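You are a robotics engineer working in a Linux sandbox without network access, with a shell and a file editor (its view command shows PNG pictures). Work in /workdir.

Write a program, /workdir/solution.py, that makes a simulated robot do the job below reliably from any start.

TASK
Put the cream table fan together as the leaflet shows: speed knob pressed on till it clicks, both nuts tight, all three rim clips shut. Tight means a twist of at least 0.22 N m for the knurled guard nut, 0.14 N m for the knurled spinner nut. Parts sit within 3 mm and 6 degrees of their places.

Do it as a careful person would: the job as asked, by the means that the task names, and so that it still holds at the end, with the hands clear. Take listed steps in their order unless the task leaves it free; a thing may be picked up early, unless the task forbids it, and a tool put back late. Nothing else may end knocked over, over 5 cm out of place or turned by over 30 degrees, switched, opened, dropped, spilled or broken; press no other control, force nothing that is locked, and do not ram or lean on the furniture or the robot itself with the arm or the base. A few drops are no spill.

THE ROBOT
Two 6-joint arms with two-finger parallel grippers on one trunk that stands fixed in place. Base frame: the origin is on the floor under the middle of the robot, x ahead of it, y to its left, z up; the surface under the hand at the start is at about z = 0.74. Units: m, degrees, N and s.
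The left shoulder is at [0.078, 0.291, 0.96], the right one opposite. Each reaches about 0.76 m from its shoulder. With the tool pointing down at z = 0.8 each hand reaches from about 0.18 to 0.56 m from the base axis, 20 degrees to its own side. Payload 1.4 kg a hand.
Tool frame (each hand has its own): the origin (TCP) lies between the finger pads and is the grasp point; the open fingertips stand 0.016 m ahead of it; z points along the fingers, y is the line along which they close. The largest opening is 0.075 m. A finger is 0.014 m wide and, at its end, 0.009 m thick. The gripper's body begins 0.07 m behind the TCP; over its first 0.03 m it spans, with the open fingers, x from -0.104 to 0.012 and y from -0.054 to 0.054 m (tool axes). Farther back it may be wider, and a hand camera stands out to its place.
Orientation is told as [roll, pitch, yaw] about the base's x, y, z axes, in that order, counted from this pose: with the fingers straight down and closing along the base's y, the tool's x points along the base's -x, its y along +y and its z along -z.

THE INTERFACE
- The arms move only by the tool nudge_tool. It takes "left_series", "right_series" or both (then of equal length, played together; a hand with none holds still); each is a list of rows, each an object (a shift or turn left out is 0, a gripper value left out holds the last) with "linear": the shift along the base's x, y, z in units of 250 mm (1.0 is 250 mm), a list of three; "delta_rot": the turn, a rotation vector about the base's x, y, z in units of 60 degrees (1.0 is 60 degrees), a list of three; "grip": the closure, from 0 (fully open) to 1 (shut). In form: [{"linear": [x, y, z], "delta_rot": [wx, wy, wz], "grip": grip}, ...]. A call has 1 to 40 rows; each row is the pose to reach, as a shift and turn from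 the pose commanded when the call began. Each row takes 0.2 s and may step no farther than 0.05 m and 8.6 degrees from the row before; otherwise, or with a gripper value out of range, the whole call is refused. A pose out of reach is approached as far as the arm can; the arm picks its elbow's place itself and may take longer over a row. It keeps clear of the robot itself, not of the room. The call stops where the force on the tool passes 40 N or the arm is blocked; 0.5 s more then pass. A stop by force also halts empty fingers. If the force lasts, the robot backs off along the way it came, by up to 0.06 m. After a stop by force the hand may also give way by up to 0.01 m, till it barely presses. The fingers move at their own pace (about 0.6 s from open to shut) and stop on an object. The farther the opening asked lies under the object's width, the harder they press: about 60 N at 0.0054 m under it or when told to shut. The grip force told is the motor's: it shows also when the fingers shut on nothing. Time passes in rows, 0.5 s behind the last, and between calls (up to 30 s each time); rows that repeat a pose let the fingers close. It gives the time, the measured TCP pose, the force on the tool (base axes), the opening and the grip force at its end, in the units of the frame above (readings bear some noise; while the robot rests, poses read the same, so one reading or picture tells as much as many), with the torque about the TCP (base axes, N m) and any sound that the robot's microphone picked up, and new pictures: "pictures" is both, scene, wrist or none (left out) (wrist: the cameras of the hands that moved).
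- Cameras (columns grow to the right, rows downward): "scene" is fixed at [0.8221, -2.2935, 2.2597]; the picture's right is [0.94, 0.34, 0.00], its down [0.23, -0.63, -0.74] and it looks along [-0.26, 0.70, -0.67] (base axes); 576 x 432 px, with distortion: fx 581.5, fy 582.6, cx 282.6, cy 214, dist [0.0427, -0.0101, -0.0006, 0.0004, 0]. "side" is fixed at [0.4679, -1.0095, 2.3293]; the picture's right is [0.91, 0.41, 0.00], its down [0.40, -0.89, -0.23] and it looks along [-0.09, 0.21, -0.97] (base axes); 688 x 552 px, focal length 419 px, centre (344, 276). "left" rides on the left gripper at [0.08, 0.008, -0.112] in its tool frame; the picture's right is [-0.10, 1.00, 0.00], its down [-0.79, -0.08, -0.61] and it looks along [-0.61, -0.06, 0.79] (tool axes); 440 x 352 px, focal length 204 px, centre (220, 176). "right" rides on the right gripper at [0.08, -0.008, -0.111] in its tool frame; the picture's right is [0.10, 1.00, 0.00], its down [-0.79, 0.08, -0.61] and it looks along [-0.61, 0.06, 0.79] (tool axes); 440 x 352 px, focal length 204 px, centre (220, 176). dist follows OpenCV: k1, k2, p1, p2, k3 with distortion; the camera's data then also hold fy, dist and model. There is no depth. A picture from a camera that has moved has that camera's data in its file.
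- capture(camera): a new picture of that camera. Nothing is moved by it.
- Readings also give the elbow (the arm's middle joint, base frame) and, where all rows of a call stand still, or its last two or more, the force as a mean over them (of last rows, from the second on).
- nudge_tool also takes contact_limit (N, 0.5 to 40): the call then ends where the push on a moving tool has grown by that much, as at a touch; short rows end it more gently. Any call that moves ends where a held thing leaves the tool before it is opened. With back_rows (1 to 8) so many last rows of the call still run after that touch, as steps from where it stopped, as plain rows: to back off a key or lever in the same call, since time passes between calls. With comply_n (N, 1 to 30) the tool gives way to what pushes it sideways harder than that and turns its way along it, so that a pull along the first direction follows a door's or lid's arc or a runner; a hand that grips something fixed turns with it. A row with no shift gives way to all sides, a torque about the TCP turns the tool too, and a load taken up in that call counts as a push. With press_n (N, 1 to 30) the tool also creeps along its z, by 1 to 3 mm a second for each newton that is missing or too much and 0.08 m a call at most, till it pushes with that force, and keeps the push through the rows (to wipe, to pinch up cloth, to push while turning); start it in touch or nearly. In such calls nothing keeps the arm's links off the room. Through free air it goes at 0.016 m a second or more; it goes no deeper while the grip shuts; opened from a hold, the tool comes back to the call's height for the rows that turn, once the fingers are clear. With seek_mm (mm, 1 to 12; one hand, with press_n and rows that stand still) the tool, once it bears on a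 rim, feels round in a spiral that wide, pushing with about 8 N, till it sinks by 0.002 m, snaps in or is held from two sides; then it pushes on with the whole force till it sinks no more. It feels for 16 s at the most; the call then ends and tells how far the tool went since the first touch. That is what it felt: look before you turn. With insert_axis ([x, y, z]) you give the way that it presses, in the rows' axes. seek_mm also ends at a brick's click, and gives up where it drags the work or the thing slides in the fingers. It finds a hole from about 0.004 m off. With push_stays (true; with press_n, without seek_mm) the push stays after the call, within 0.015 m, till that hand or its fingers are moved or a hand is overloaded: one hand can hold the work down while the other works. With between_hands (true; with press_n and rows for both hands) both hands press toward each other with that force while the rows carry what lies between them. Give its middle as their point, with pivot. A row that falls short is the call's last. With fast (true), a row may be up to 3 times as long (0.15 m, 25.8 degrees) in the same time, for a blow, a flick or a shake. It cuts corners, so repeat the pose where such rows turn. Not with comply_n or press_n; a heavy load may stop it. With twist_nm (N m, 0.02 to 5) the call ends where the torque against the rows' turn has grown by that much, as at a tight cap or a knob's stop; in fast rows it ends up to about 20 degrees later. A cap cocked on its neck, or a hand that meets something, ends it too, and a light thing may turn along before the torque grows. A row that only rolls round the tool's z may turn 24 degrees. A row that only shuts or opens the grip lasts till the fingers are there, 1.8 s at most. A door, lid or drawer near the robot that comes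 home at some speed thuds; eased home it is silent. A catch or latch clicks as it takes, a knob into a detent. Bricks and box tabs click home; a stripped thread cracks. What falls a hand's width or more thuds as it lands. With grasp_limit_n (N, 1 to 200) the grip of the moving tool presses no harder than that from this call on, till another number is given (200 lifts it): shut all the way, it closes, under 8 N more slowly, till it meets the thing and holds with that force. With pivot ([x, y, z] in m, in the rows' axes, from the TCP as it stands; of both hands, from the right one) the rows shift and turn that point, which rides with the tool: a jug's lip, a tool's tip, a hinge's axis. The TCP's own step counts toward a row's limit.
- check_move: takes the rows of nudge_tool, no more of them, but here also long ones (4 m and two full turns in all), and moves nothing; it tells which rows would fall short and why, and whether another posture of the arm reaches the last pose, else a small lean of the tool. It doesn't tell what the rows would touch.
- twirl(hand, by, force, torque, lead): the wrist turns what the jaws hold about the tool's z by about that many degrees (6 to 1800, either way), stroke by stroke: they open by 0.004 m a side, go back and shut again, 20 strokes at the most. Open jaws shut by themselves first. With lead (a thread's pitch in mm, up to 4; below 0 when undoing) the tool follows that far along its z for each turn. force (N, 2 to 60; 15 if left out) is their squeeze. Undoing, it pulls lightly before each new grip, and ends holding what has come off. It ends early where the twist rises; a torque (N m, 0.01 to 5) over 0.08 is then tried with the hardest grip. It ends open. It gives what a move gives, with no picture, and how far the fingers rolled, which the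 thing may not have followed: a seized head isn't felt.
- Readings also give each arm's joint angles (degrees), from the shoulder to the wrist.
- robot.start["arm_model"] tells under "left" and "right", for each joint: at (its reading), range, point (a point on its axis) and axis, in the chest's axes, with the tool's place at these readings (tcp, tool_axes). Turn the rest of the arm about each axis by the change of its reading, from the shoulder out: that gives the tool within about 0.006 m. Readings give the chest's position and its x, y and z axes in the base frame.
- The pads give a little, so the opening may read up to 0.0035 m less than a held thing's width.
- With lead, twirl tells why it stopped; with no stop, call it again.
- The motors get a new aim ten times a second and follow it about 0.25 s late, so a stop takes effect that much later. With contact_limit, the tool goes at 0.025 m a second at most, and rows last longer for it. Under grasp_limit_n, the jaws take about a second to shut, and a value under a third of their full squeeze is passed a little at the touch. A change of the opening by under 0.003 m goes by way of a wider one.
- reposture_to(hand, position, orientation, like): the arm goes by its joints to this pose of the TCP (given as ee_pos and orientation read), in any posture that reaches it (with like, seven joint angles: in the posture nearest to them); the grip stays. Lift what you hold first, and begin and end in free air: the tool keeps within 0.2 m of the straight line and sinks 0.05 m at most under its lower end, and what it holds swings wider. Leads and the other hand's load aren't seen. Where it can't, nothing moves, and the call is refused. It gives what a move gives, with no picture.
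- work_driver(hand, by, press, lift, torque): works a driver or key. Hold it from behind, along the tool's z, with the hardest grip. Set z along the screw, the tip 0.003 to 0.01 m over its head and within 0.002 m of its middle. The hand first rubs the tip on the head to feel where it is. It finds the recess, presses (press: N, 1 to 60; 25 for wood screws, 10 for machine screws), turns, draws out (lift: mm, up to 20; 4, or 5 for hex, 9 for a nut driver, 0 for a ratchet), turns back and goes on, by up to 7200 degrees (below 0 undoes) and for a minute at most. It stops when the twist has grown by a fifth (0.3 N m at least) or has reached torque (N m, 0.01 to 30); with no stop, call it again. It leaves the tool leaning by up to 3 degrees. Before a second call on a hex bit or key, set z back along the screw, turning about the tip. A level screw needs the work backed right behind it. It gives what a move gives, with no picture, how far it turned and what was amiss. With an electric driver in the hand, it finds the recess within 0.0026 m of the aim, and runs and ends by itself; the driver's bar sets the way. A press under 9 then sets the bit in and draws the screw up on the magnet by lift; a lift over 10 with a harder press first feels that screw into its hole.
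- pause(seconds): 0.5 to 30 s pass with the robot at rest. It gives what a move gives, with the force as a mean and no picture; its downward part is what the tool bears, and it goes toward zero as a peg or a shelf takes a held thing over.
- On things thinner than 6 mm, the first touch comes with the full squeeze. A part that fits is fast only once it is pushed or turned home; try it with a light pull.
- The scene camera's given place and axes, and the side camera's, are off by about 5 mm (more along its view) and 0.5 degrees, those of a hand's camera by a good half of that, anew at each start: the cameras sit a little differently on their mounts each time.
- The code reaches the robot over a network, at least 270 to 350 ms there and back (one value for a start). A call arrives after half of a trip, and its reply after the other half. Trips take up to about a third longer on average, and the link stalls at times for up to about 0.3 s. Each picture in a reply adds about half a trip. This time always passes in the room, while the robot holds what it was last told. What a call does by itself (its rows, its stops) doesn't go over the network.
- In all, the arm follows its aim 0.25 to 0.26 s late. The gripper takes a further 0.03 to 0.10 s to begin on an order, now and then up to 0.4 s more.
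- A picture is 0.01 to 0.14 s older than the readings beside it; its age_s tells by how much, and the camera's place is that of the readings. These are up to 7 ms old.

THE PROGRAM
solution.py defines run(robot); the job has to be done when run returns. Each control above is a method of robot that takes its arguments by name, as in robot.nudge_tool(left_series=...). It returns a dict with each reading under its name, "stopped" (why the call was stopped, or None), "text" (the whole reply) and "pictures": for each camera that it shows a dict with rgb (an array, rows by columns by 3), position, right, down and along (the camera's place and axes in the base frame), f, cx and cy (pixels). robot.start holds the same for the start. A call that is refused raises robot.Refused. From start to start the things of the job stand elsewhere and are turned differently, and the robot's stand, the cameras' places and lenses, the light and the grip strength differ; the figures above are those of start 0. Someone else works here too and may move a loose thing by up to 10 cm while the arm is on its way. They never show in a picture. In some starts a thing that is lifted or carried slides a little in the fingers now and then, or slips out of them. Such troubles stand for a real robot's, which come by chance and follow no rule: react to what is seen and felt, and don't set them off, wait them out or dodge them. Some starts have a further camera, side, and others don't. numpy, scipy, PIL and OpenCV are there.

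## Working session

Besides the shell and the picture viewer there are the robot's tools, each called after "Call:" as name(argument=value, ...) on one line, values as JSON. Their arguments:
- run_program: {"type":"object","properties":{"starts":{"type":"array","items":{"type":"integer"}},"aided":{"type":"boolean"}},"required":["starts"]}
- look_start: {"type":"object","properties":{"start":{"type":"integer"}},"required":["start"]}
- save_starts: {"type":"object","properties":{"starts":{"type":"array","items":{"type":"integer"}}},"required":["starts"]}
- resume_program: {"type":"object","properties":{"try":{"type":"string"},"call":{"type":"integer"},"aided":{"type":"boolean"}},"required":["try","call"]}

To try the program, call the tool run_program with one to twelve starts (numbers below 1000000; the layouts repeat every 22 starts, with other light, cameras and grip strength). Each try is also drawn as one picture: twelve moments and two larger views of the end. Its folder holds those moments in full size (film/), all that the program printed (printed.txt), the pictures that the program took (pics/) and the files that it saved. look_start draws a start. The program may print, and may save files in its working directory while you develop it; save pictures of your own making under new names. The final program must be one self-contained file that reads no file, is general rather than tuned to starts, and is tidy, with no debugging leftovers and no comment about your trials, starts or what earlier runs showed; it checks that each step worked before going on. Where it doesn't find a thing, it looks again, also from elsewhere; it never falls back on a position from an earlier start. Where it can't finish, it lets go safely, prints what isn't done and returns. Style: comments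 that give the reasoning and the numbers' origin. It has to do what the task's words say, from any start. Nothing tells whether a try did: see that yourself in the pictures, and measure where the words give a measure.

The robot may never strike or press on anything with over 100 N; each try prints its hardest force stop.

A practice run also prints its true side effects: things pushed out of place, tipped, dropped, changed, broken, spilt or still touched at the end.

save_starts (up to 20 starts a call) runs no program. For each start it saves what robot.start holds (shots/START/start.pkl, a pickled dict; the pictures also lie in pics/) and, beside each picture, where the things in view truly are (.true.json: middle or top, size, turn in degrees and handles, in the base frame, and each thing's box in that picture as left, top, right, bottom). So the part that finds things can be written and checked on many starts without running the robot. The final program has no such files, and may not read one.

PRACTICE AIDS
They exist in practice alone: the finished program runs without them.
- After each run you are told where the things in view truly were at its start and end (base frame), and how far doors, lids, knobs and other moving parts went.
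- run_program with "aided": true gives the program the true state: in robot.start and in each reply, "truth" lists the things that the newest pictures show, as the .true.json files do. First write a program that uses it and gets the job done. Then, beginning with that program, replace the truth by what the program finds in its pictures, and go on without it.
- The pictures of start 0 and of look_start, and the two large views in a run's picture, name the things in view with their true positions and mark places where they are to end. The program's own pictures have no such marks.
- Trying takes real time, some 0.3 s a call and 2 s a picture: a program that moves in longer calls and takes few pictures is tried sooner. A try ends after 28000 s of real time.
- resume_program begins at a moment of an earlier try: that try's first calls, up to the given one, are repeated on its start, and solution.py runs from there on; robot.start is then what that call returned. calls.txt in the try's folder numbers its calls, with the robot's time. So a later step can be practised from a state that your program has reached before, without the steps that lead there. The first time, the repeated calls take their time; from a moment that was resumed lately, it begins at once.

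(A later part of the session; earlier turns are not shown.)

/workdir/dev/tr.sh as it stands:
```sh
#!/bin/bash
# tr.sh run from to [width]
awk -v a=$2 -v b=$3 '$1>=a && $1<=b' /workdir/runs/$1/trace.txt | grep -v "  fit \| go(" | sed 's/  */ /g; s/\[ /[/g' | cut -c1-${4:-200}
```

```bash
cd /workdir; cat src/h_carry.py
```

```text
# ---------------------------------------------------------------- grasping and carrying

TURNS = np.arange(0, 360, 10.0)     # ways round a part from which a hand may come
LEANS = np.arange(0, 56, 5.0)
TIPS = np.tile(FINGER_POINTS[:, 2], 2) > -0.02


def fingertip(lean):
    """The point of the fingertips' end that a leaning hand brings onto a part's axis: near the lower corner."""
    ahead = 0.004 * np.clip(np.asarray(lean, float) / 20, -1, 1)
    return np.stack([ahead, 0 * ahead, 0 * ahead + 0.016], -1)


def pinch(azimuth, lean, low):
    """Tool poses that hold an upright cylinder, with the fingertips' lowest corner `low` over its foot.

    The fingers close along a level line, so the lean does not matter to the part."""
    azimuth, lean = np.broadcast_arrays(np.asarray(azimuth, float), np.asarray(lean, float))
    R, tip = tool(azimuth, lean), fingertip(lean)
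    height = low + (0.007 - np.abs(tip[..., 0])) * np.abs(np.sin(np.radians(lean)))
    return height[..., None] * UP - apply(R, tip), R


def nip(point, R):
    """Tool poses whose fingertips reach 4 mm past a point."""
    return point + 0.001 * UP - 0.012 * R[..., 2], R


def rim_grasps():
    """Tool poses on the rear guard's rim. Its wall slopes by 33 degrees, and so must the pads."""
    side, lean, way = (values.reshape(-1, len(TURNS)) for values in grid([90.0, -90.0], np.arange(-10, 31, 5.0), TURNS))
    slope = about([0, 1, 0], 33.0)
    R = slope @ tool(side, lean)
    p = [0.0868, 0, 0.033] - 0.012 * slope[:, 2] - apply(R, fingertip(lean))
    return apply(spin(way), p), spin(way) @ R, np.abs(lean)


class Grip:
    """How wide a part is between the pads, and how far they open to get round it."""

    def __init__(self, width, play=0.024):
        self.width, self.opening = width, min(OPEN, width + play)

    def fills(self, opening):
        """Whether the fingers' opening is that of the part; the pads give by up to 3.5 mm."""
        return -0.0042 < opening - self.width < 0.004


class Hold(Grip):
    """The ways to hold a part: rows of like grasps, each from all ways round, in the part's frame."""

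    def __init__(self, width, low=None, allowed=None):
        super().__init__(width)
        if low is None:
            self.p, self.R, lean = rim_grasps()
        else:
            way, lean = np.meshgrid(TURNS, LEANS)
            self.p, self.R = pinch(way, lean, low)
        self.cost = 0.003 * lean        # the more upright the hand, the better
        self.shunned = {hand: np.zeros(lean.shape) for hand in HANDS}   # what the grasps lose by failures
        self.allowed = np.ones(len(TURNS), bool) if allowed is None else allowed

    def shun(self, plan):
        """Make a grasp that has failed, and those like it, less likely to be chosen again."""
        rows, ways = np.indices(self.cost.shape)
        apart = np.hypot((rows - plan.row) / 2, wrap(ways - plan.way, len(TURNS)) / 3)
        self.shunned[plan.arm.name] += 0.25 * np.exp(-apart ** 2 / 2)

    def pose(self, row, way):
        return self.p[row, way], self.R[row, way]


class Plan:
    """A carry: the arm, its grasp, the degrees by which the part's goal is turned, and a mark for its ease."""

    GOOD = 1.25     # with 10 degrees left to every joint's limit and 9 mm of room, at both ends

    def __init__(self, mark=0.0, arm=None, row=0, way=0, turned=0.0):
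        self.mark, self.arm, self.row, self.way, self.turned = mark, arm, row, way, turned


class Drag:
    """A slide of the propeller: marks for its end and for the whole, the arm and its tool's axes, the
    spot that is pushed on, the hub's way, and the parts that have to make room first."""

    def __init__(self, mark, gain, arm, spot, hubs, in_the_way):
        self.mark, self.gain, self.arm, self.R = mark, gain, arm, None
        self.spot, self.hubs, self.in_the_way = spot, hubs, in_the_way


def best_of(plans):
    return max([Plan()] + list(plans), key=lambda plan: plan.mark)


def ablest(ends):
    """The arm that has the most ease at a goal."""
    return max(ends, key=lambda arm: ends[arm].clip(0).sum())


def lowest_tip(R):
    """From the TCP to the lowest point of the shut fingertips, for any stack of tool axes."""
    tips = FINGER_POINTS[FINGER_POINTS[:, 2] > 0.01]
    tips = np.r_[tips, tips * [1, -1, 1]] @ inverse(R)
    weight = np.exp(-(tips[..., 2:] - tips[..., 2:].min(-2, keepdims=True)) / 0.001)
    return (tips * weight).sum(-2) / weight.sum(-2)


HOVER = 0.04                                    # over a grasp: clear of all but the tallest part
# Spots on the blades' upper faces: the middle, and for an arm at full stretch one 11 mm from the tip.
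BLADE_SPOTS = [spin(blade) @ spot for spot in ([0.056, 0, 0.011], [0.065, 0, 0.012]) for blade in (0, 120, 240)]


class Carrier(Finder):
    """Finds grasps, picks parts up and sets them down."""

    def __init__(self, robot):
        super().__init__(robot)
        # A finger beside the propeller's hub stands in a gap between blades; the other one then
        # stands over the low half of a blade, which leaves the hub's upper 12 mm to hold.
        by_blades = np.isin((TURNS + 90) % 60, (40, 50))
        self.holds = {self.knob: Hold(0.0266, 0.003), self.nut: Hold(0.0442, 0.003), self.spinner: Hold(0.0302, 0.003),
                      self.propeller: Hold(0.0396, 0.014, by_blades), self.front: Hold(0.0494, 0.045),
                      self.rear: Hold(0.006)}
        self.taken_from = {}        # the spot of the bench from which each part was last picked up, and its turn
        self.last_pick = None       # the hold and the plan of the last pick

    def play(self, arm, p, R, width=None, **options):
        reply = super().play(arm, p, R, width, **options)
        part = self.held(arm)
        if part and ("left the tool" in (reply["stopped"] or "") or not part.grip.fills(arm.width)):
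            # The first guess is that it has fallen straight down.
            falls = np.arange(0, 0.6, 0.003)
            gaps = clearance(self.known_obstacles(arm), part.at(part.outline) - falls[:, None, None] * UP, 0.0)
            part.pose = raised(part.pose, -falls[np.argmax(gaps < 0.003)])
            part.holder, part.strayed, part.dropped = None, True, True
            raise Trouble(f"the {part.name} has slipped out of the fingers")
        if "meet the other arm" in reply["text"]:
            raise Trouble("the arms are in each other's way")
        return reply

    def hand_for(self, part, pose):
        """The tool pose that has a held part at a pose."""
        R = pose[1] @ part.in_hand[1].T
        return pose[0] - apply(R, part.in_hand[0]), R

    # ------------------------------------------------------------ choosing

    def ease(self, arm, poses, lift, width, but, spare=0.006):
        """How easily a hand comes down on poses from a height: 1 is ample, under 0 it has not the room to spare."""
        q, above = arm.solve(*poses), arm.solve(*raised(poses, lift))
        ease = (np.minimum(arm.margin(q), arm.margin(above)) - 5) / 20
        fine = ease > 0
        if fine.any():
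            centres, radii = arm_balls(arm, np.array([q[fine], above[fine]]), width)
            centres[0, :, :FINGER_COUNT][:, TIPS, 2] += 2 * spare   # the fingertips are meant to come near the ground
            room = clearance(self.known_obstacles(arm, but), centres, radii).min(0)
            # The clutter's map is a few mm too fat, but lacks thin wires: a near pass will do, a wide one is better.
            berth = clearance([self.clutter], centres, radii).min(0)
            ease[fine] = np.min([ease[fine], (room - spare) / 0.012, (berth - 0.002) / 0.04], 0)
        return np.minimum(ease, 1)

    def ease_at(self, arm, part, pose, lift=HOVER):
        """The ease of each of a part's grasps, were the part at a pose."""
        hold = self.holds[part]
        return self.ease(arm, compose(pose, (hold.p, hold.R)), lift, hold.opening, [part])

    def pairing(self, arm, part, at_start, at_end, period):
        """The best grasp for both ends of a carry. The goal may be turned by any multiple of the period."""
        hold = self.holds[part]
        shifts = np.arange(0, len(TURNS), int((period or 10) / 10))
        at_end = np.array([np.roll(at_end, -shift, 1) for shift in shifts])
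        least = np.minimum(at_start, at_end)
        marks = 1 + least + 0.1 * (at_start + at_end) - hold.cost - hold.shunned[arm.name]
        marks = np.where((least > 0) & hold.allowed, np.maximum(marks, 0.01), 0)
        shift, row, way = np.unravel_index(marks.argmax(), marks.shape)
        return Plan(marks.max(), arm, row, way, TURNS[shifts[shift]])

    def plan(self, part, pose, ends, period):
        """The best carry from a pose; ends has each arm's ease at the goal."""
        return best_of(self.pairing(arm, part, self.ease_at(arm, part, pose), at_end, period)
                       for arm, at_end in ends.items() if at_end.max() > 0)

    def space(self, part, spots, but=()):
        """How much room a part would have round it at places on the bench."""
        # A small part needs room for the fingers that will fetch it.
        others = [lambda points, t=t: t.distance(points) - 0.015 * t.small
                  for t in self.things if t is not part and t not in but]
        others += [self.clutter]
        room = clearance(others, spots[:, None] + [0.01 * UP, 0.03 * UP], part.radius)
        return np.where(inside(self.area, spots[:, :2], 0.01 - 0.6 * part.radius), room, -1.0)

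    # ------------------------------------------------------------ doing

    def pick(self, part, plan):
        self.last_pick = self.holds[part], plan
        self.take_up(plan.arm, part, self.holds[part], self.holds[part].pose(plan.row, plan.way))

    def take_up(self, arm, part, grip, tool_pose):
        """Grip a part and lift it. The tool's pose is given in the part's frame."""
        grasp = lambda height: raised(compose(part.pose, tool_pose), height)
        self.send(arm, grasp(HOVER), grip.opening)
        self.confirm(part, [self.look(arm)])
        self.line(arm, *grasp(0.008), step=0.008)
        self.confirm(part, [self.look(arm)], 0.002)
        if self.settle(arm, *grasp(0), within=0.0012) > 0.004:
            part.strayed = True
            raise Trouble(f"the fingers do not get round the {part.name}")
        self.grip(arm, 0, on=grip.width)
        if not grip.fills(arm.width):
            part.strayed = True
            raise Trouble(f"the fingers did not get hold of the {part.name}")
        # A part that is on the shaft has to come straight off it.
        on_shaft = self.on_shaft(part.p, 0.03)
        above = grasp(max(TABLE + SHAFT_TOP + 0.01 - part.p[2], 0.015) if on_shaft else HOVER)
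        if part.p[2] < TABLE + 0.005 and part.tilt < 5:
            self.taken_from[part] = part.p, part.yaw
        part.holder, part.grip, part.on_fan, part.dropped = arm, grip, None, False
        part.in_hand = relative(arm.pose(), part.pose)
        if part is not self.rear:       # the fingers have centred it
            part.in_hand[0][1] = -part.in_hand[1][1] @ part.middle
        part.as_gripped, part.as_slid = part.in_hand, None
        self.line(arm, *above, step=0.005 if on_shaft else 0.015)
        self.track_load(arm, [self.look(arm)])

    def let_go(self, arm, width):
        """Open the fingers with the arm gone slack, so that it does not spring."""
        part = self.held(arm)
        self.lean_on(arm)
        if part:
            part.holder = None
        self.grip(arm, width)

    def draw_back(self, arm):
        """Draw the open fingers back along themselves, and a little up."""
        p, R = arm.pose()
        for back in (0.03 * R[:, 2] - 0.012 * UP, 0.03 * R[:, 2], -0.02 * UP):
            if arm.margin(arm.solve(p - back, R)) > 2:
                return self.line(arm, p - back, step=0.015)

    def set_down(self, arm, goal):
        part = self.held(arm)
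        self.travel(arm, self.hand_for(part, raised(goal, HOVER)))
        self.line(arm, *self.hand_for(part, raised(goal, 0.005)), step=0.012)
        self.line(arm, *self.hand_for(part, raised(goal, -0.001)), lead=self.lag(arm), step=0.003)
        self.let_go(arm, part.grip.opening)
        self.place(part, (np.r_[part.p[:2], TABLE], spin(part.yaw)))
        self.draw_back(arm)

    def free_spots(self, part, arm):
        """Where a part can stand on the bench, beginning with the spots that are best for an arm."""
        spots = np.transpose(grid(np.arange(0.2, 0.8, 0.02), np.arange(-0.4, 0.4, 0.02), [TABLE]))
        space = self.space(part, spots)
        spots, space = spots[space > 0.012], space[space > 0.012]
        # A hand has the most freedom about half a metre from its shoulder.
        off = np.abs(norm((spots - arm.shoulder)[:, :2]) - 0.5)
        return spots[np.argsort(off - np.minimum(space, 0.06) + 0.1 * norm(spots - part.p))]

    def put_back(self, arm):
        """Set the held part where it stood, or else on any spot of the bench that its present grasp allows."""
        part = self.held(arm)
        stood, yaw = self.taken_from.get(part, (None, part.yaw))
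        for spot in [stood] * (stood is not None) + list(self.free_spots(part, arm)[:150:3]):
            ease = self.ease(arm, self.hand_for(part, (spot, spin(yaw + TURNS))), HOVER, part.grip.opening, [part])
            best = np.argmax(np.minimum(ease, 0.3) - 1e-4 * np.abs(wrap(TURNS)))
            goal = spot, spin(yaw + TURNS[best])
            if ease[best] > -0.2 and self.go(arm, self.hand_for(part, raised(goal, HOVER))):
                self.set_down(arm, goal)
                part.strayed = True     # it may not have been in the fingers as reckoned
                return
        raise Trouble(f"the {arm.name} hand finds no place for the {part.name}")

    def plan_pick_out(self, part):
        """The ways to take up a small part that has toppled or is hemmed in, and to put it in the open, as upright
        as can be: for each a mark, the arm, the grip, the tool's first axes, the spot and the tool's last axes.

        Let go within 45 degrees of upright, it falls on its foot. Where the hand cannot lean so far, or gets hold of
        its faces only, it leaves the part on its side, or at worst on its head, such that it can go on from there."""
        leans = np.arange(-40, 56, 5.0)
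        firsts = tool(*grid(TURNS, leans, [-30.0, 0.0, 30.0]))
        lasts = tool(*np.meshgrid(TURNS, leans, indexing="ij"))
        across = np.abs(part.pose[1][:, 2] @ firsts[:, :, 1].T)
        by_sides, by_faces = Grip(self.holds[part].width, 0.012), Grip(part.height, 0.012)
        for arm in self.arms:
            spots = self.free_spots(part, arm)[:40:4]
            ends = [self.ease(arm, nip(spot + part.middle, lasts), HOVER, by_sides.opening, [part]) for spot in spots]
            for grip, R in ((by_sides, firsts[across < 0.1]), (by_faces, firsts[across > 0.98])):
                at_start = self.ease(arm, nip(part.at(part.middle), R), HOVER, grip.opening, [part], 0.001)
                best = np.argsort(-at_start)[:min(40, (at_start > 0).sum())]
                for first, (spot, at_end) in product(best, zip(spots, np.minimum(ends, 0.4))):
                    axis = lasts @ (part.pose[1][:, 2] @ R[first])
                    tilt = np.degrees(np.arccos(axis[..., 2].clip(-1, 1)))
                    # With its top ahead, a part is next gripped with the fingers leaning back, else leaning far ahead.
                    onward = np.maximum(at_end[:, :6].max(1), np.roll(at_end[:, -4:].max(1), len(TURNS) // 2))
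                    onward = onward[np.round(bearing(axis) / 10).astype(int)]
                    rest = np.select([tilt < 41, onward <= 0, np.abs(tilt - 90) < 26, tilt > 160],
                                     [4 - tilt / 60, 0, 1 + onward, onward])
                    ease = np.minimum(at_start[first], at_end)
                    marks = (ease + rest) * (ease > 0) * (rest > 0)
                    if marks.max() > 0:
                        yield marks.max(), arm, grip, R[first], spot, lasts.reshape(-1, 3, 3)[marks.argmax()]

    def pick_out(self, part):
        """Put a small part that has toppled or is hemmed in out in the open. How it then lies has to be seen."""
        way = max(self.plan_pick_out(part), key=lambda way: way[0], default=None)
        if way:
            _, arm, grip, first, spot, last = way
            self.take_up(arm, part, grip, relative(part.pose, nip(part.at(part.middle), first)))
            attitude = last @ part.in_hand[1]
            self.set_down(arm, part.on_bench((spot - attitude @ part.middle, attitude)))
        part.strayed = part.dropped = True      # where no hand gets at it, it may have been seen wrongly
        if not way:
            raise Trouble(f"no hand gets at the {part.name}")

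    def plan_relay(self, part, worth, reach):
        """A carry to a spot of the bench to which `worth` gives a better mark, and that goal; or None.

        reach: the arm that will most likely take the part on from there."""
        starts = {arm: self.ease_at(arm, part, part.pose) for arm in self.arms}
        best, goal, tried = Plan(worth(part.pose) + 0.2), None, 0
        for spot in self.free_spots(part, reach):
            first = best_of(self.pairing(arm, part, at_start, self.ease_at(arm, part, (spot, spin(part.yaw))), None)
                            for arm, at_start in starts.items() if at_start.max() > 0)
            if first.mark:
                pose, tried = (spot, spin(part.yaw + first.turned)), tried + 1
                second = worth(pose)
                first.mark = min(first.mark + 0.3, second) + 0.01 * second
                if first.mark > best.mark:
                    best, goal = first, pose
            if best.mark > Plan.GOOD + 0.3 or tried > (25 if goal else 80):
                break
        return goal and (best, goal)

    def relay(self, part, worth, reach):
        """Put a part on a spot of the bench to which `worth` gives a better mark; returns whether there was one."""
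        found = self.plan_relay(part, worth, reach)
        if found:
            self.pick(part, found[0])
            self.set_down(found[0].arm, found[1])
        return bool(found)

    def supposing(self, thing, pose, question):
        """Answer a question as if a thing were at another pose."""
        real, thing.pose = thing.pose, pose
        answer = question()
        thing.pose = real
        return answer

    # ------------------------------------------------------------ with the shut fingertips

    def touches(self, arm, part, point, R=None):
        """Tool axes with which the fingertips might bear on a point of a part, and their ease; upright is liked."""
        if R is None:
            azimuths = self.facing(arm, point) + np.arange(-70, 71, 10.0)
            R = tool(*grid(azimuths, np.arange(10, 71, 4.0), np.arange(-105, 106, 15.0)))
        return R, self.ease(arm, (point - lowest_tip(R), R), 0.025, 0, [part]) * (0.8 - 0.2 * R[:, 2, 2])

    def touch(self, arm, R, part, spot, depth, check):
        """Set the shut fingertips on a spot of a part, and go on by a depth. check: tests a picture on the way."""
        tip = lowest_tip(R)
        self.send(arm, (part.at(spot) - tip + 0.025 * UP, R), 0.0)
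        check([self.look(arm)])
        self.line(arm, part.at(spot) - tip + 0.012 * UP, R, step=0.005)
        self.settle(arm, part.at(spot) - tip + 0.005 * UP, R, within=0.0015)
        self.line(arm, part.at(spot) - tip - depth * UP, R, lead=self.lag(arm, push=1.0), step=0.003)

    def plan_drag(self, worth):
        """How to slide the propeller, by a fingertip on a blade, to where `worth` gives it a better mark; or None."""
        part = self.propeller
        worth_at = lru_cache(None)(lambda x, y: worth(np.array([0.02 * x, 0.02 * y, TABLE])))
        nuts = [nut for nut in (self.nut, self.spinner) if not nut.on_fan]
        least = min(0.008, self.space(part, part.p[None], nuts)[0] - 0.002)
        holds = []
        for spot in BLADE_SPOTS:
            for arm in self.arms:
                R, ease = self.touches(arm, part, part.at(spot))
                some = self.random.permutation(np.flatnonzero(ease > 0.4 * max(ease.max(), 0)))[:200]
                holds += [(spot, arm, R[some], ease[some])] * bool(len(some))
        drags = []
        for way, distance in zip(*grid(np.arange(0, 360, 15.0), np.arange(0.03, 0.22, 0.02))):
            hubs = part.p + np.linspace(0, distance, 9)[:, None] * heading(way)
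            if holds and self.space(part, hubs, nuts).min() > least:
                mark = worth_at(*np.round(hubs[-1, :2] / 0.02).astype(int))
                in_the_way = [nut for nut in nuts if self.in_swath(nut, nut.p, hubs)]
                for spot, arm, R, ease in holds:
                    # The blade rises by 15 degrees anticlockwise, and the push tips it outward by 11.
                    # Down a slope of 17 degrees the fingertip slides off, and the sooner the nearer the tip.
                    askew = np.radians(way - part.yaw - bearing(spot))
                    downhill = 11 * np.cos(askew) - 15 * np.sin(askew)
                    cost = distance + 0.3 * len(in_the_way) + 0.04 * max(downhill - 5, 0) + 0.3 * (norm(spot) > 0.06)
                    drags.append((Drag(mark, mark - cost, arm, spot, hubs, in_the_way), R, ease))
        here = worth_at(*np.round(part.p[:2] / 0.02).astype(int))
        best, best_total = None, -np.inf
        for drag, R, ease in sorted(drags, key=lambda entry: -entry[0].gain):
            if drag.mark > here + 0.05 and drag.gain + 0.6 * ease.max() > best_total + 0.02:
                for tip in drag.hubs[[8, 4]] + part.pose[1] @ drag.spot:
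                    ease = np.minimum(ease, self.touches(drag.arm, part, tip, R)[1])
                    R, ease = R[ease > 0], ease[ease > 0]
                if len(ease) and drag.gain + 0.6 * ease.max() > best_total:
                    best, best_total, drag.R = drag, drag.gain + 0.6 * ease.max(), R[ease.argmax()]
        return best

    def in_swath(self, part, spot, hubs):
        return norm((hubs - spot)[:, :2]).min() < self.propeller.radius + part.radius + 0.012

    def drag(self, drag):
        """Slide the propeller over the bench, and find where it has got to.

        Its friction on the bench acts right under the fingertip, so it does not turn."""
        part, arm = self.propeller, drag.arm
        # The propeller tips till the blade rests on the bench, which takes the fingertip down by 7 mm.
        self.touch(arm, drag.R, part, drag.spot, 0.007, lambda views: self.confirm(part, views))
        self.lean_on(arm, 4.0)
        start, R = arm.pose()
        way = (drag.hubs[-1] - part.p) * [1, 1, 0]
        self.line(arm, start + way + 0.012 * unit(way), R, push=4.0, step=0.008)   # the soft arm trails by 12 mm
        self.lean_on(arm)
        part.pose, part.strayed = (part.p + (arm.pose()[0] - start) * [1, 1, 0], part.pose[1]), True
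        self.line(arm, arm.pose()[0] + 0.032 * UP, R, step=0.008)
        if not self.refit(part, [self.look(arm)], [0.006, 0.006, 0.001, 0, 0, 4], FAR):
            self.find_again(part)
```

```bash
cd /workdir; grep "XX\|TRUTH\|FOUND" runs/046_start251/trace.txt | cut -c1-220; cat runs/046_start251/printed.txt
```

```text
 423  1096       XX go the spinner nut has slipped out of the fingers
 423  1096     XX bring the spinner nut has slipped out of the fingers
 423  1096   XX start_nut the spinner nut has slipped out of the fingers
 423  1096 XX fit_spinner the spinner nut has slipped out of the fingers
 424  1096 TRUTH spinner nut fresh [0.44, 0.142, 0.749] z [0.74, 0.759] yaw -117.0 tilt 180 from fan [-210.4  110.5    9. ]
 455  1193 FOUND spinner nut [444.4 142.5 750.4] tilt 176 from fan [-210.1  115.4    9.4]
 456  1193 TRUTH spinner nut fresh [0.44, 0.142, 0.749] z [0.74, 0.759] yaw -117.0 tilt 180 from fan [-210.4  110.5    9. ]
 564  1454 FOUND spinner nut [ 559.3 -277.5  749.8] tilt 172 from fan [180.2 -77.6   8.8]
 565  1454 TRUTH spinner nut fresh [0.555, -0.277, 0.749] z [0.74, 0.759] yaw 123.0 tilt 180 from fan [181.2 -77.6   9. ]
 569  1490   XX confirm the spinner nut is not where it was
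 569  1490 XX pick_out the spinner nut is not where it was
 570  1490 TRUTH spinner nut fresh [0.493, -0.248, 0.749] z [0.74, 0.759] yaw 128.0 tilt 180 from fan [ 118.7 -105.3    9. ]
 674  1762 FOUND spinner nut [ 497.2 -248.4  749.3] tilt 170 from fan [ 117.2 -104.7    8.3]
 675  1762 TRUTH spinner nut fresh [0.493, -0.248, 0.749] z [0.74, 0.759] yaw 128.0 tilt 180 from fan [ 118.7 -105.3    9. ]
 712  1873 FOUND spinner nut [ 560.5 -279.6  750.1] tilt 172 from fan [182.6 -78.1   9.1]
 713  1873 TRUTH spinner nut fresh [0.556, -0.279, 0.749] z [0.74, 0.759] yaw -162.0 tilt 180 from fan [183.4 -78.1   9. ]
 825  2150 FOUND spinner nut [ 546.6 -279.9  750.3] tilt 172 from fan [173.6 -88.7   9.3]
 826  2150 TRUTH spinner nut fresh [0.542, -0.279, 0.749] z [0.74, 0.759] yaw -10.0 tilt 180 from fan [174.2 -88.7   9. ]
 868  2266 FOUND spinner nut [ 558.4 -278.1  748.2] tilt 180 from fan [180.  -78.6   7.2]
 869  2266 TRUTH spinner nut fresh [0.554, -0.277, 0.749] z [0.74, 0.759] yaw -150.0 tilt 180 from fan [180.6 -78.3   9. ]
 909  2388 FOUND spinner nut [ 559.4 -282.4  747.8] tilt 180 from fan [184.  -80.8   6.8]
 910  2388 TRUTH spinner nut fresh [0.555, -0.281, 0.749] z [0.74, 0.759] yaw -130.0 tilt 180 from fan [184.3 -80.2   9. ]
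 931  2457 TRUTH spinner nut fresh [0.554, -0.275, 0.749] z [0.74, 0.759] yaw 50.0 tilt 180 from fan [179.1 -77.    9. ]
 952  2511 FOUND spinner nut [ 558.6 -276.3  748.6] tilt 180 from fan [178.9 -77.3   7.6]
 953  2511 TRUTH spinner nut fresh [0.554, -0.275, 0.749] z [0.74, 0.759] yaw 50.0 tilt 180 from fan [179.1 -77.    9. ]
 996  2644 FOUND spinner nut [ 559.5 -275.6  747.4] tilt 178 from fan [179.  -76.1   6.4]
 997  2644 TRUTH spinner nut fresh [0.555, -0.275, 0.749] z [0.74, 0.759] yaw -147.0 tilt 180 from fan [179.7 -76.3   9. ]
1038  2766 FOUND spinner nut [ 558.6 -282.9  750.1] tilt 172 from fan [183.7 -81.7   9.1]
1039  2766 TRUTH spinner nut fresh [0.554, -0.282, 0.749] z [0.74, 0.759] yaw -125.0 tilt 180 from fan [184.4 -81.6   9. ]
1149  3034 FOUND spinner nut [ 542.8 -282.5  748. ] tilt 180 from fan [173.  -93.3   7. ]
1150  3034 TRUTH spinner nut fresh [0.538, -0.281, 0.749] z [0.74, 0.759] yaw -135.0 tilt 180 from fan [173.1 -93.    9. ]
1191  3160 FOUND spinner nut [ 558.4 -275.   748. ] tilt 180 from fan [177.7 -76.6   7. ]
1192  3160 TRUTH spinner nut fresh [0.554, -0.274, 0.749] z [0.74, 0.759] yaw 68.0 tilt 180 from fan [178.3 -76.4   9. ]
1215  3237 TRUTH spinner nut fresh [0.534, -0.299, 0.749] z [0.74, 0.759] yaw 8.0 tilt 180 from fan [ 184.1 -107.9    9. ]
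1232  3282 FOUND spinner nut [ 538.5 -300.5  747.7] tilt 180 from fan [ 183.6 -108.4    6.7]
1233  3282 TRUTH spinner nut fresh [0.534, -0.299, 0.749] z [0.74, 0.759] yaw 8.0 tilt 180 from fan [ 184.1 -107.9    9. ]
1271  3396 FOUND spinner nut [ 559.1 -302.4  749.6] tilt 173 from fan [198.7 -94.2   8.6]
1272  3396 TRUTH spinner nut fresh [0.555, -0.301, 0.749] z [0.74, 0.759] yaw 47.0 tilt 180 from fan [199.4 -93.3   9. ]
1310  3510 FOUND spinner nut [ 559.6 -300.2  747.7] tilt 180 from fan [197.3 -92.4   6.7]
1311  3510 TRUTH spinner nut fresh [0.555, -0.299, 0.749] z [0.74, 0.759] yaw 147.0 tilt 180 from fan [197.8 -92.    9. ]
1350  3631 FOUND spinner nut [ 560.1 -301.7  747.6] tilt 180 from fan [198.8 -93.1   6.6]
1351  3631 TRUTH spinner nut fresh [0.556, -0.301, 0.749] z [0.74, 0.759] yaw 147.0 tilt 180 from fan [200.  -92.6   9. ]
1389  3742 FOUND spinner nut [ 560.4 -302.   747.7] tilt 180 from fan [199.2 -93.    6.7]
1390  3742 TRUTH spinner nut fresh [0.556, -0.301, 0.749] z [0.74, 0.759] yaw 146.0 tilt 180 from fan [200.  -92.6   9. ]
1412  3815 TRUTH spinner nut fresh [0.552, -0.3, 0.749] z [0.74, 0.759] yaw 136.0 tilt 180 from fan [196.6 -94.9   9. ]
1429  3861 FOUND spinner nut [ 556.5 -300.5  750.1] tilt 170 from fan [195.6 -94.9   9.1]
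1430  3861 TRUTH spinner nut fresh [0.552, -0.3, 0.749] z [0.74, 0.759] yaw 136.0 tilt 180 from fan [196.6 -94.9   9. ]
1466  3972 FOUND spinner nut [ 556.5 -300.7  747.7] tilt 180 from fan [195.7 -95.    6.8]
1467  3972 TRUTH spinner nut fresh [0.552, -0.299, 0.749] z [0.74, 0.759] yaw 66.0 tilt 180 from fan [195.9 -94.3   9. ]
1507  4089 FOUND spinner nut [ 561.5 -301.8  748.8] tilt 168 from fan [199.9 -92.    7.8]
1508  4089 TRUTH spinner nut fresh [0.558, -0.301, 0.749] z [0.74, 0.759] yaw 76.0 tilt 180 from fan [201.3 -91.1   9. ]
1617  4368 FOUND spinner nut [ 562.8 -285.8  747.8] tilt 180 from fan [188.8 -80.4   6.8]
1618  4368 TRUTH spinner nut fresh [0.558, -0.285, 0.749] z [0.74, 0.759] yaw 47.0 tilt 180 from fan [189.2 -80.6   9. ]
1660  4493 FOUND spinner nut [ 559.7 -277.5  747.8] tilt 180 from fan [180.5 -77.3   6.8]
1661  4493 TRUTH spinner nut fresh [0.555, -0.277, 0.749] z [0.74, 0.759] yaw -136.0 tilt 180 from fan [181.2 -77.6   9. ]
1685  4568 TRUTH spinner nut fresh [0.554, -0.279, 0.749] z [0.74, 0.759] yaw -116.0 tilt 180 from fan [182.1 -79.6   9. ]
1706  4621 FOUND spinner nut [ 558.1 -279.7  748.9] tilt 170 from fan [181.1 -79.9   7.9]
1707  4621 TRUTH spinner nut fresh [0.554, -0.279, 0.749] z [0.74, 0.759] yaw -116.0 tilt 180 from fan [182.1 -79.6   9. ]
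1715  4667 XX pick_out the spinner nut has slipped out of the fingers
1716  4667 TRUTH spinner nut fresh [0.554, -0.279, 0.749] z [0.74, 0.759] yaw -92.0 tilt 180 from fan [182.1 -79.6   9. ]
1717  4669   XX go the right hand was stopped in row 1 (right hand): the held thing left the tool; the commanded pose is now the measured one
1717  4669 XX clear_hands the right hand was stopped in row 1 (right hand): the held thing left the tool; the commanded pose is now the measured one
1718  4669 TRUTH spinner nut fresh [0.554, -0.279, 0.749] z [0.74, 0.759] yaw -92.0 tilt 180 from fan [182.1 -79.6   9. ]
1735  4717 FOUND spinner nut [ 558.3 -279.6  748.3] tilt 180 from fan [181.2 -79.7   7.3]
1736  4717 TRUTH spinner nut fresh [0.554, -0.279, 0.749] z [0.74, 0.759] yaw -92.0 tilt 180 from fan [182.1 -79.6   9. ]
1777  4839 FOUND spinner nut [ 559.5 -275.1  748.1] tilt 180 from fan [178.6 -75.9   7.1]
1778  4839 TRUTH spinner nut fresh [0.555, -0.274, 0.749] z [0.74, 0.759] yaw 88.0 tilt 180 from fan [179.  -75.6   9. ]
1819  4967 FOUND spinner nut [ 560.9 -276.5  747.7] tilt 180 from fan [180.5 -75.8   6.7]
1820  4967 TRUTH spinner nut fresh [0.557, -0.276, 0.749] z [0.74, 0.759] yaw -112.0 tilt 180 from fan [181.8 -75.4   9. ]
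1860  5088 FOUND spinner nut [ 559.7 -281.   748.3] tilt 180 from fan [183.1 -79.6   7.3]
1861  5088 TRUTH spinner nut fresh [0.555, -0.28, 0.749] z [0.74, 0.759] yaw -91.0 tilt 180 from fan [183.5 -79.5   9. ]
1902  5213 FOUND spinner nut [ 559.2 -275.7  748.2] tilt 180 from fan [178.8 -76.5   7.2]
1903  5213 TRUTH spinner nut fresh [0.555, -0.275, 0.749] z [0.74, 0.759] yaw 87.0 tilt 180 from fan [179.7 -76.3   9. ]
1924  5281 TRUTH spinner nut fresh [0.553, -0.28, 0.749] z [0.74, 0.759] yaw 88.0 tilt 180 from fan [182.2 -81.1   9. ]
fit_spinner: the spinner nut has slipped out of the fingers
fit_spinner: the spinner nut is not where it was
fit_spinner: the spinner nut does not stay upright
fit_spinner: the spinner nut does not stay upright
fit_spinner: the spinner nut does not stay upright
fit_spinner: the spinner nut does not stay upright
fit_spinner: the spinner nut has slipped out of the fingers
fit_spinner: the right hand was stopped in row 1 (right hand): the held thing left the tool; the commanded pose is now the measured one
fit_spinner: the spinner nut does not stay upright
Giving up: the spinner nut does not stay upright. Not done: the spinner nut, the front guard, the rim clips.
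calls 1926 clock 5288.5 real 4792 cpu 1209
```

```bash
cd /workdir; dev/tr.sh 046_start251 455 565 190 | grep -v "  fit \|watch" | head -70; echo ......;  dev/tr.sh 046_start251 826 910 190 | grep -v "  fit spinner nut [1-9] s0.[5-9].* at\|watch" | head -80
```

```text
 455 1193 locate_dropped(spinner nut,(v,v,v,v,v,v,v)) -> True [443.9 142. 759.8] y-120.3 t175.9 cpu5
 455 1193 FOUND spinner nut [444.4 142.5 750.4] tilt 176 from fan [-210.1 115.4 9.4]
 456 1193 TRUTH spinner nut fresh [0.44, 0.142, 0.749] z [0.74, 0.759] yaw -117.0 tilt 180 from fan [-210.4 110.5 9. ]
 456 1193 pick_out(spinner nut)
 457 1203 grip(right,0.0422,30) -> {} w42.4 F0.0 
 460 1211 refit(spinner nut,(v),(0.004,0.004,0.001,0,0,3),(8,6,4,3,2,1.5)) -> True [444.7 141.5 759.9] y-120.3 t175.9 err[0.2 -0.4 19.9] tt180 
 460 1211 confirm(spinner nut,(v)) -> None [444.7 141.5 759.9] y-120.3 t175.9 err[0.2 -0.4 19.9] tt180 
 462 1214 refit(spinner nut,(v),(0.002,0.002,0.001,0,0,3),(8,6,4,3,2,1.5)) -> True [444.4 141.4 760.2] y-120.3 t175.9 err[-0. -0.6 20.2] tt180 
 462 1214 confirm(spinner nut,(v),0.002) -> None [444.4 141.4 760.2] y-120.3 t175.9 err[-0. -0.6 20.2] tt180 
 465 1224 settle(right,[0.438 0.139 0.761],.) -> 0.001308 
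 466 1226 grip(right,0) -> {} w29.4 F55.3 
 468 1228 track_load(right,(v)) -> None [441. 140.9 790.9] y-120.0 t175.8 err[0.5 -0. 21.9] tt179 
 468 1228 set_down(right,([0.56 -0.309 0.759],.))
 473 1243 lean_on(right) -> {} p[558.2 -306.7 763.9] F[-2.0, 0.8, 0.8] 
 474 1244 grip(right,0.0422) -> {} w42.9 F0.1 
 475 1246 find_again(spinner nut)
 494 1296 locate_dropped(spinner nut,(v,v,v,v)) -> False [558.7 -307.8 740. ] y151.5 t0.0 cpu27
 564 1454 locate_dropped(spinner nut,(v,v,v,v,v,v,v)) -> True [558.3 -276.5 759.2] y121.2 t171.7 cpu25
 564 1454 FOUND spinner nut [559.3 -277.5 749.8] tilt 172 from fan [180.2 -77.6 8.8]
 565 1454 TRUTH spinner nut fresh [0.555, -0.277, 0.749] z [0.74, 0.759] yaw 123.0 tilt 180 from fan [181.2 -77.6 9. ]
 565 1454 pick_out(spinner nut)
......
 826 2150 TRUTH spinner nut fresh [0.542, -0.279, 0.749] z [0.74, 0.759] yaw -10.0 tilt 180 from fan [174.2 -88.7 9. ]
 826 2150 pick_out(spinner nut)
 830 2182 refit(spinner nut,(v),(0.004,0.004,0.001,0,0,3),(8,6,4,3,2,1.5)) -> True [546.3 -280. 759.6] y-122.6 t172.0 err[1.4 -0.6 19.6] tt180 
 830 2182 confirm(spinner nut,(v)) -> None [546.3 -280. 759.6] y-122.6 t172.0 err[1.4 -0.6 19.6] tt180 
 833 2186 refit(spinner nut,(v),(0.002,0.002,0.001,0,0,3),(8,6,4,3,2,1.5)) -> True [546.3 -280.5 759.4] y-122.6 t172.0 err[1.4 -1. 19.4] tt180 
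 833 2186 confirm(spinner nut,(v),0.002) -> None [546.3 -280.5 759.4] y-122.6 t172.0 err[1.4 -1. 19.4] tt180 
 834 2190 settle(right,[0.547 -0.281 0.763],.) -> 0.0007049 
 835 2191 grip(right,0) -> {} w28.7 F55.8 
 838 2194 track_load(right,(v)) -> None [545.2 -280.5 789.4] y-122.5 t173.6 err[1.4 -1. 16.4] tt180 
 838 2194 set_down(right,([0.559 -0.278 0.761],.))
 844 2209 lean_on(right) -> {} p[556.7 -276.7 762.9] F[0.9, -0.1, 1.7] 
 845 2211 grip(right,0.0422) -> {} w42.5 F0.1 
 846 2213 find_again(spinner nut)
 868 2266 locate_dropped(spinner nut,(v,v,v,v)) -> True [558.4 -278.1 757.7] y-97.1 t180.0 cpu28
 868 2266 FOUND spinner nut [558.4 -278.1 748.2] tilt 180 from fan [180. -78.6 7.2]
 869 2266 TRUTH spinner nut fresh [0.554, -0.277, 0.749] z [0.74, 0.759] yaw -150.0 tilt 180 from fan [180.6 -78.3 9. ]
 869 2266 pick_out(spinner nut)
 873 2306 refit(spinner nut,(v),(0.004,0.004,0.001,0,0,3),(8,6,4,3,2,1.5)) -> True [557.9 -279.1 757.9] y-97.1 t180.0 err[1. -1.6 17.9] tt180 
 873 2306 confirm(spinner nut,(v)) -> None [557.9 -279.1 757.9] y-97.1 t180.0 err[1. -1.6 17.9] tt180 
 876 2310 refit(spinner nut,(v),(0.002,0.002,0.001,0,0,3),(8,6,4,3,2,1.5)) -> True [557.9 -279. 757.9] y-97.1 t180.0 err[1. -1.5 17.9] tt180 
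 876 2310 confirm(spinner nut,(v),0.002) -> None [557.9 -279. 757.9] y-97.1 t180.0 err[1. -1.5 17.9] tt180 
 877 2314 settle(right,[0.558 -0.279 0.761],.) -> 0.001432 
 878 2315 grip(right,0) -> {} w29.8 F56.8 
 881 2318 track_load(right,(v)) -> None [555.1 -278.8 787.7] y-97.4 t174.0 err[2.2 -0.3 17.7] tt177 
 881 2318 set_down(right,([0.56 -0.281 0.76 ],.))
 887 2330 lean_on(right) -> {} p[560.8 -283.6 763.4] F[2.7, 0.0, 0.3] 
 888 2331 grip(right,0.0422) -> {} w41.9 F0.1 
 889 2333 find_again(spinner nut)
 909 2388 locate_dropped(spinner nut,(v,v,v,v)) -> True [559.4 -282.4 757.3] y77.5 t180.0 cpu25
 909 2388 FOUND spinner nut [559.4 -282.4 747.8] tilt 180 from fan [184. -80.8 6.8]
 910 2388 TRUTH spinner nut fresh [0.555, -0.281, 0.749] z [0.74, 0.759] yaw -130.0 tilt 180 from fan [184.3 -80.2 9. ]
 910 2388 pick_out(spinner nut)
```

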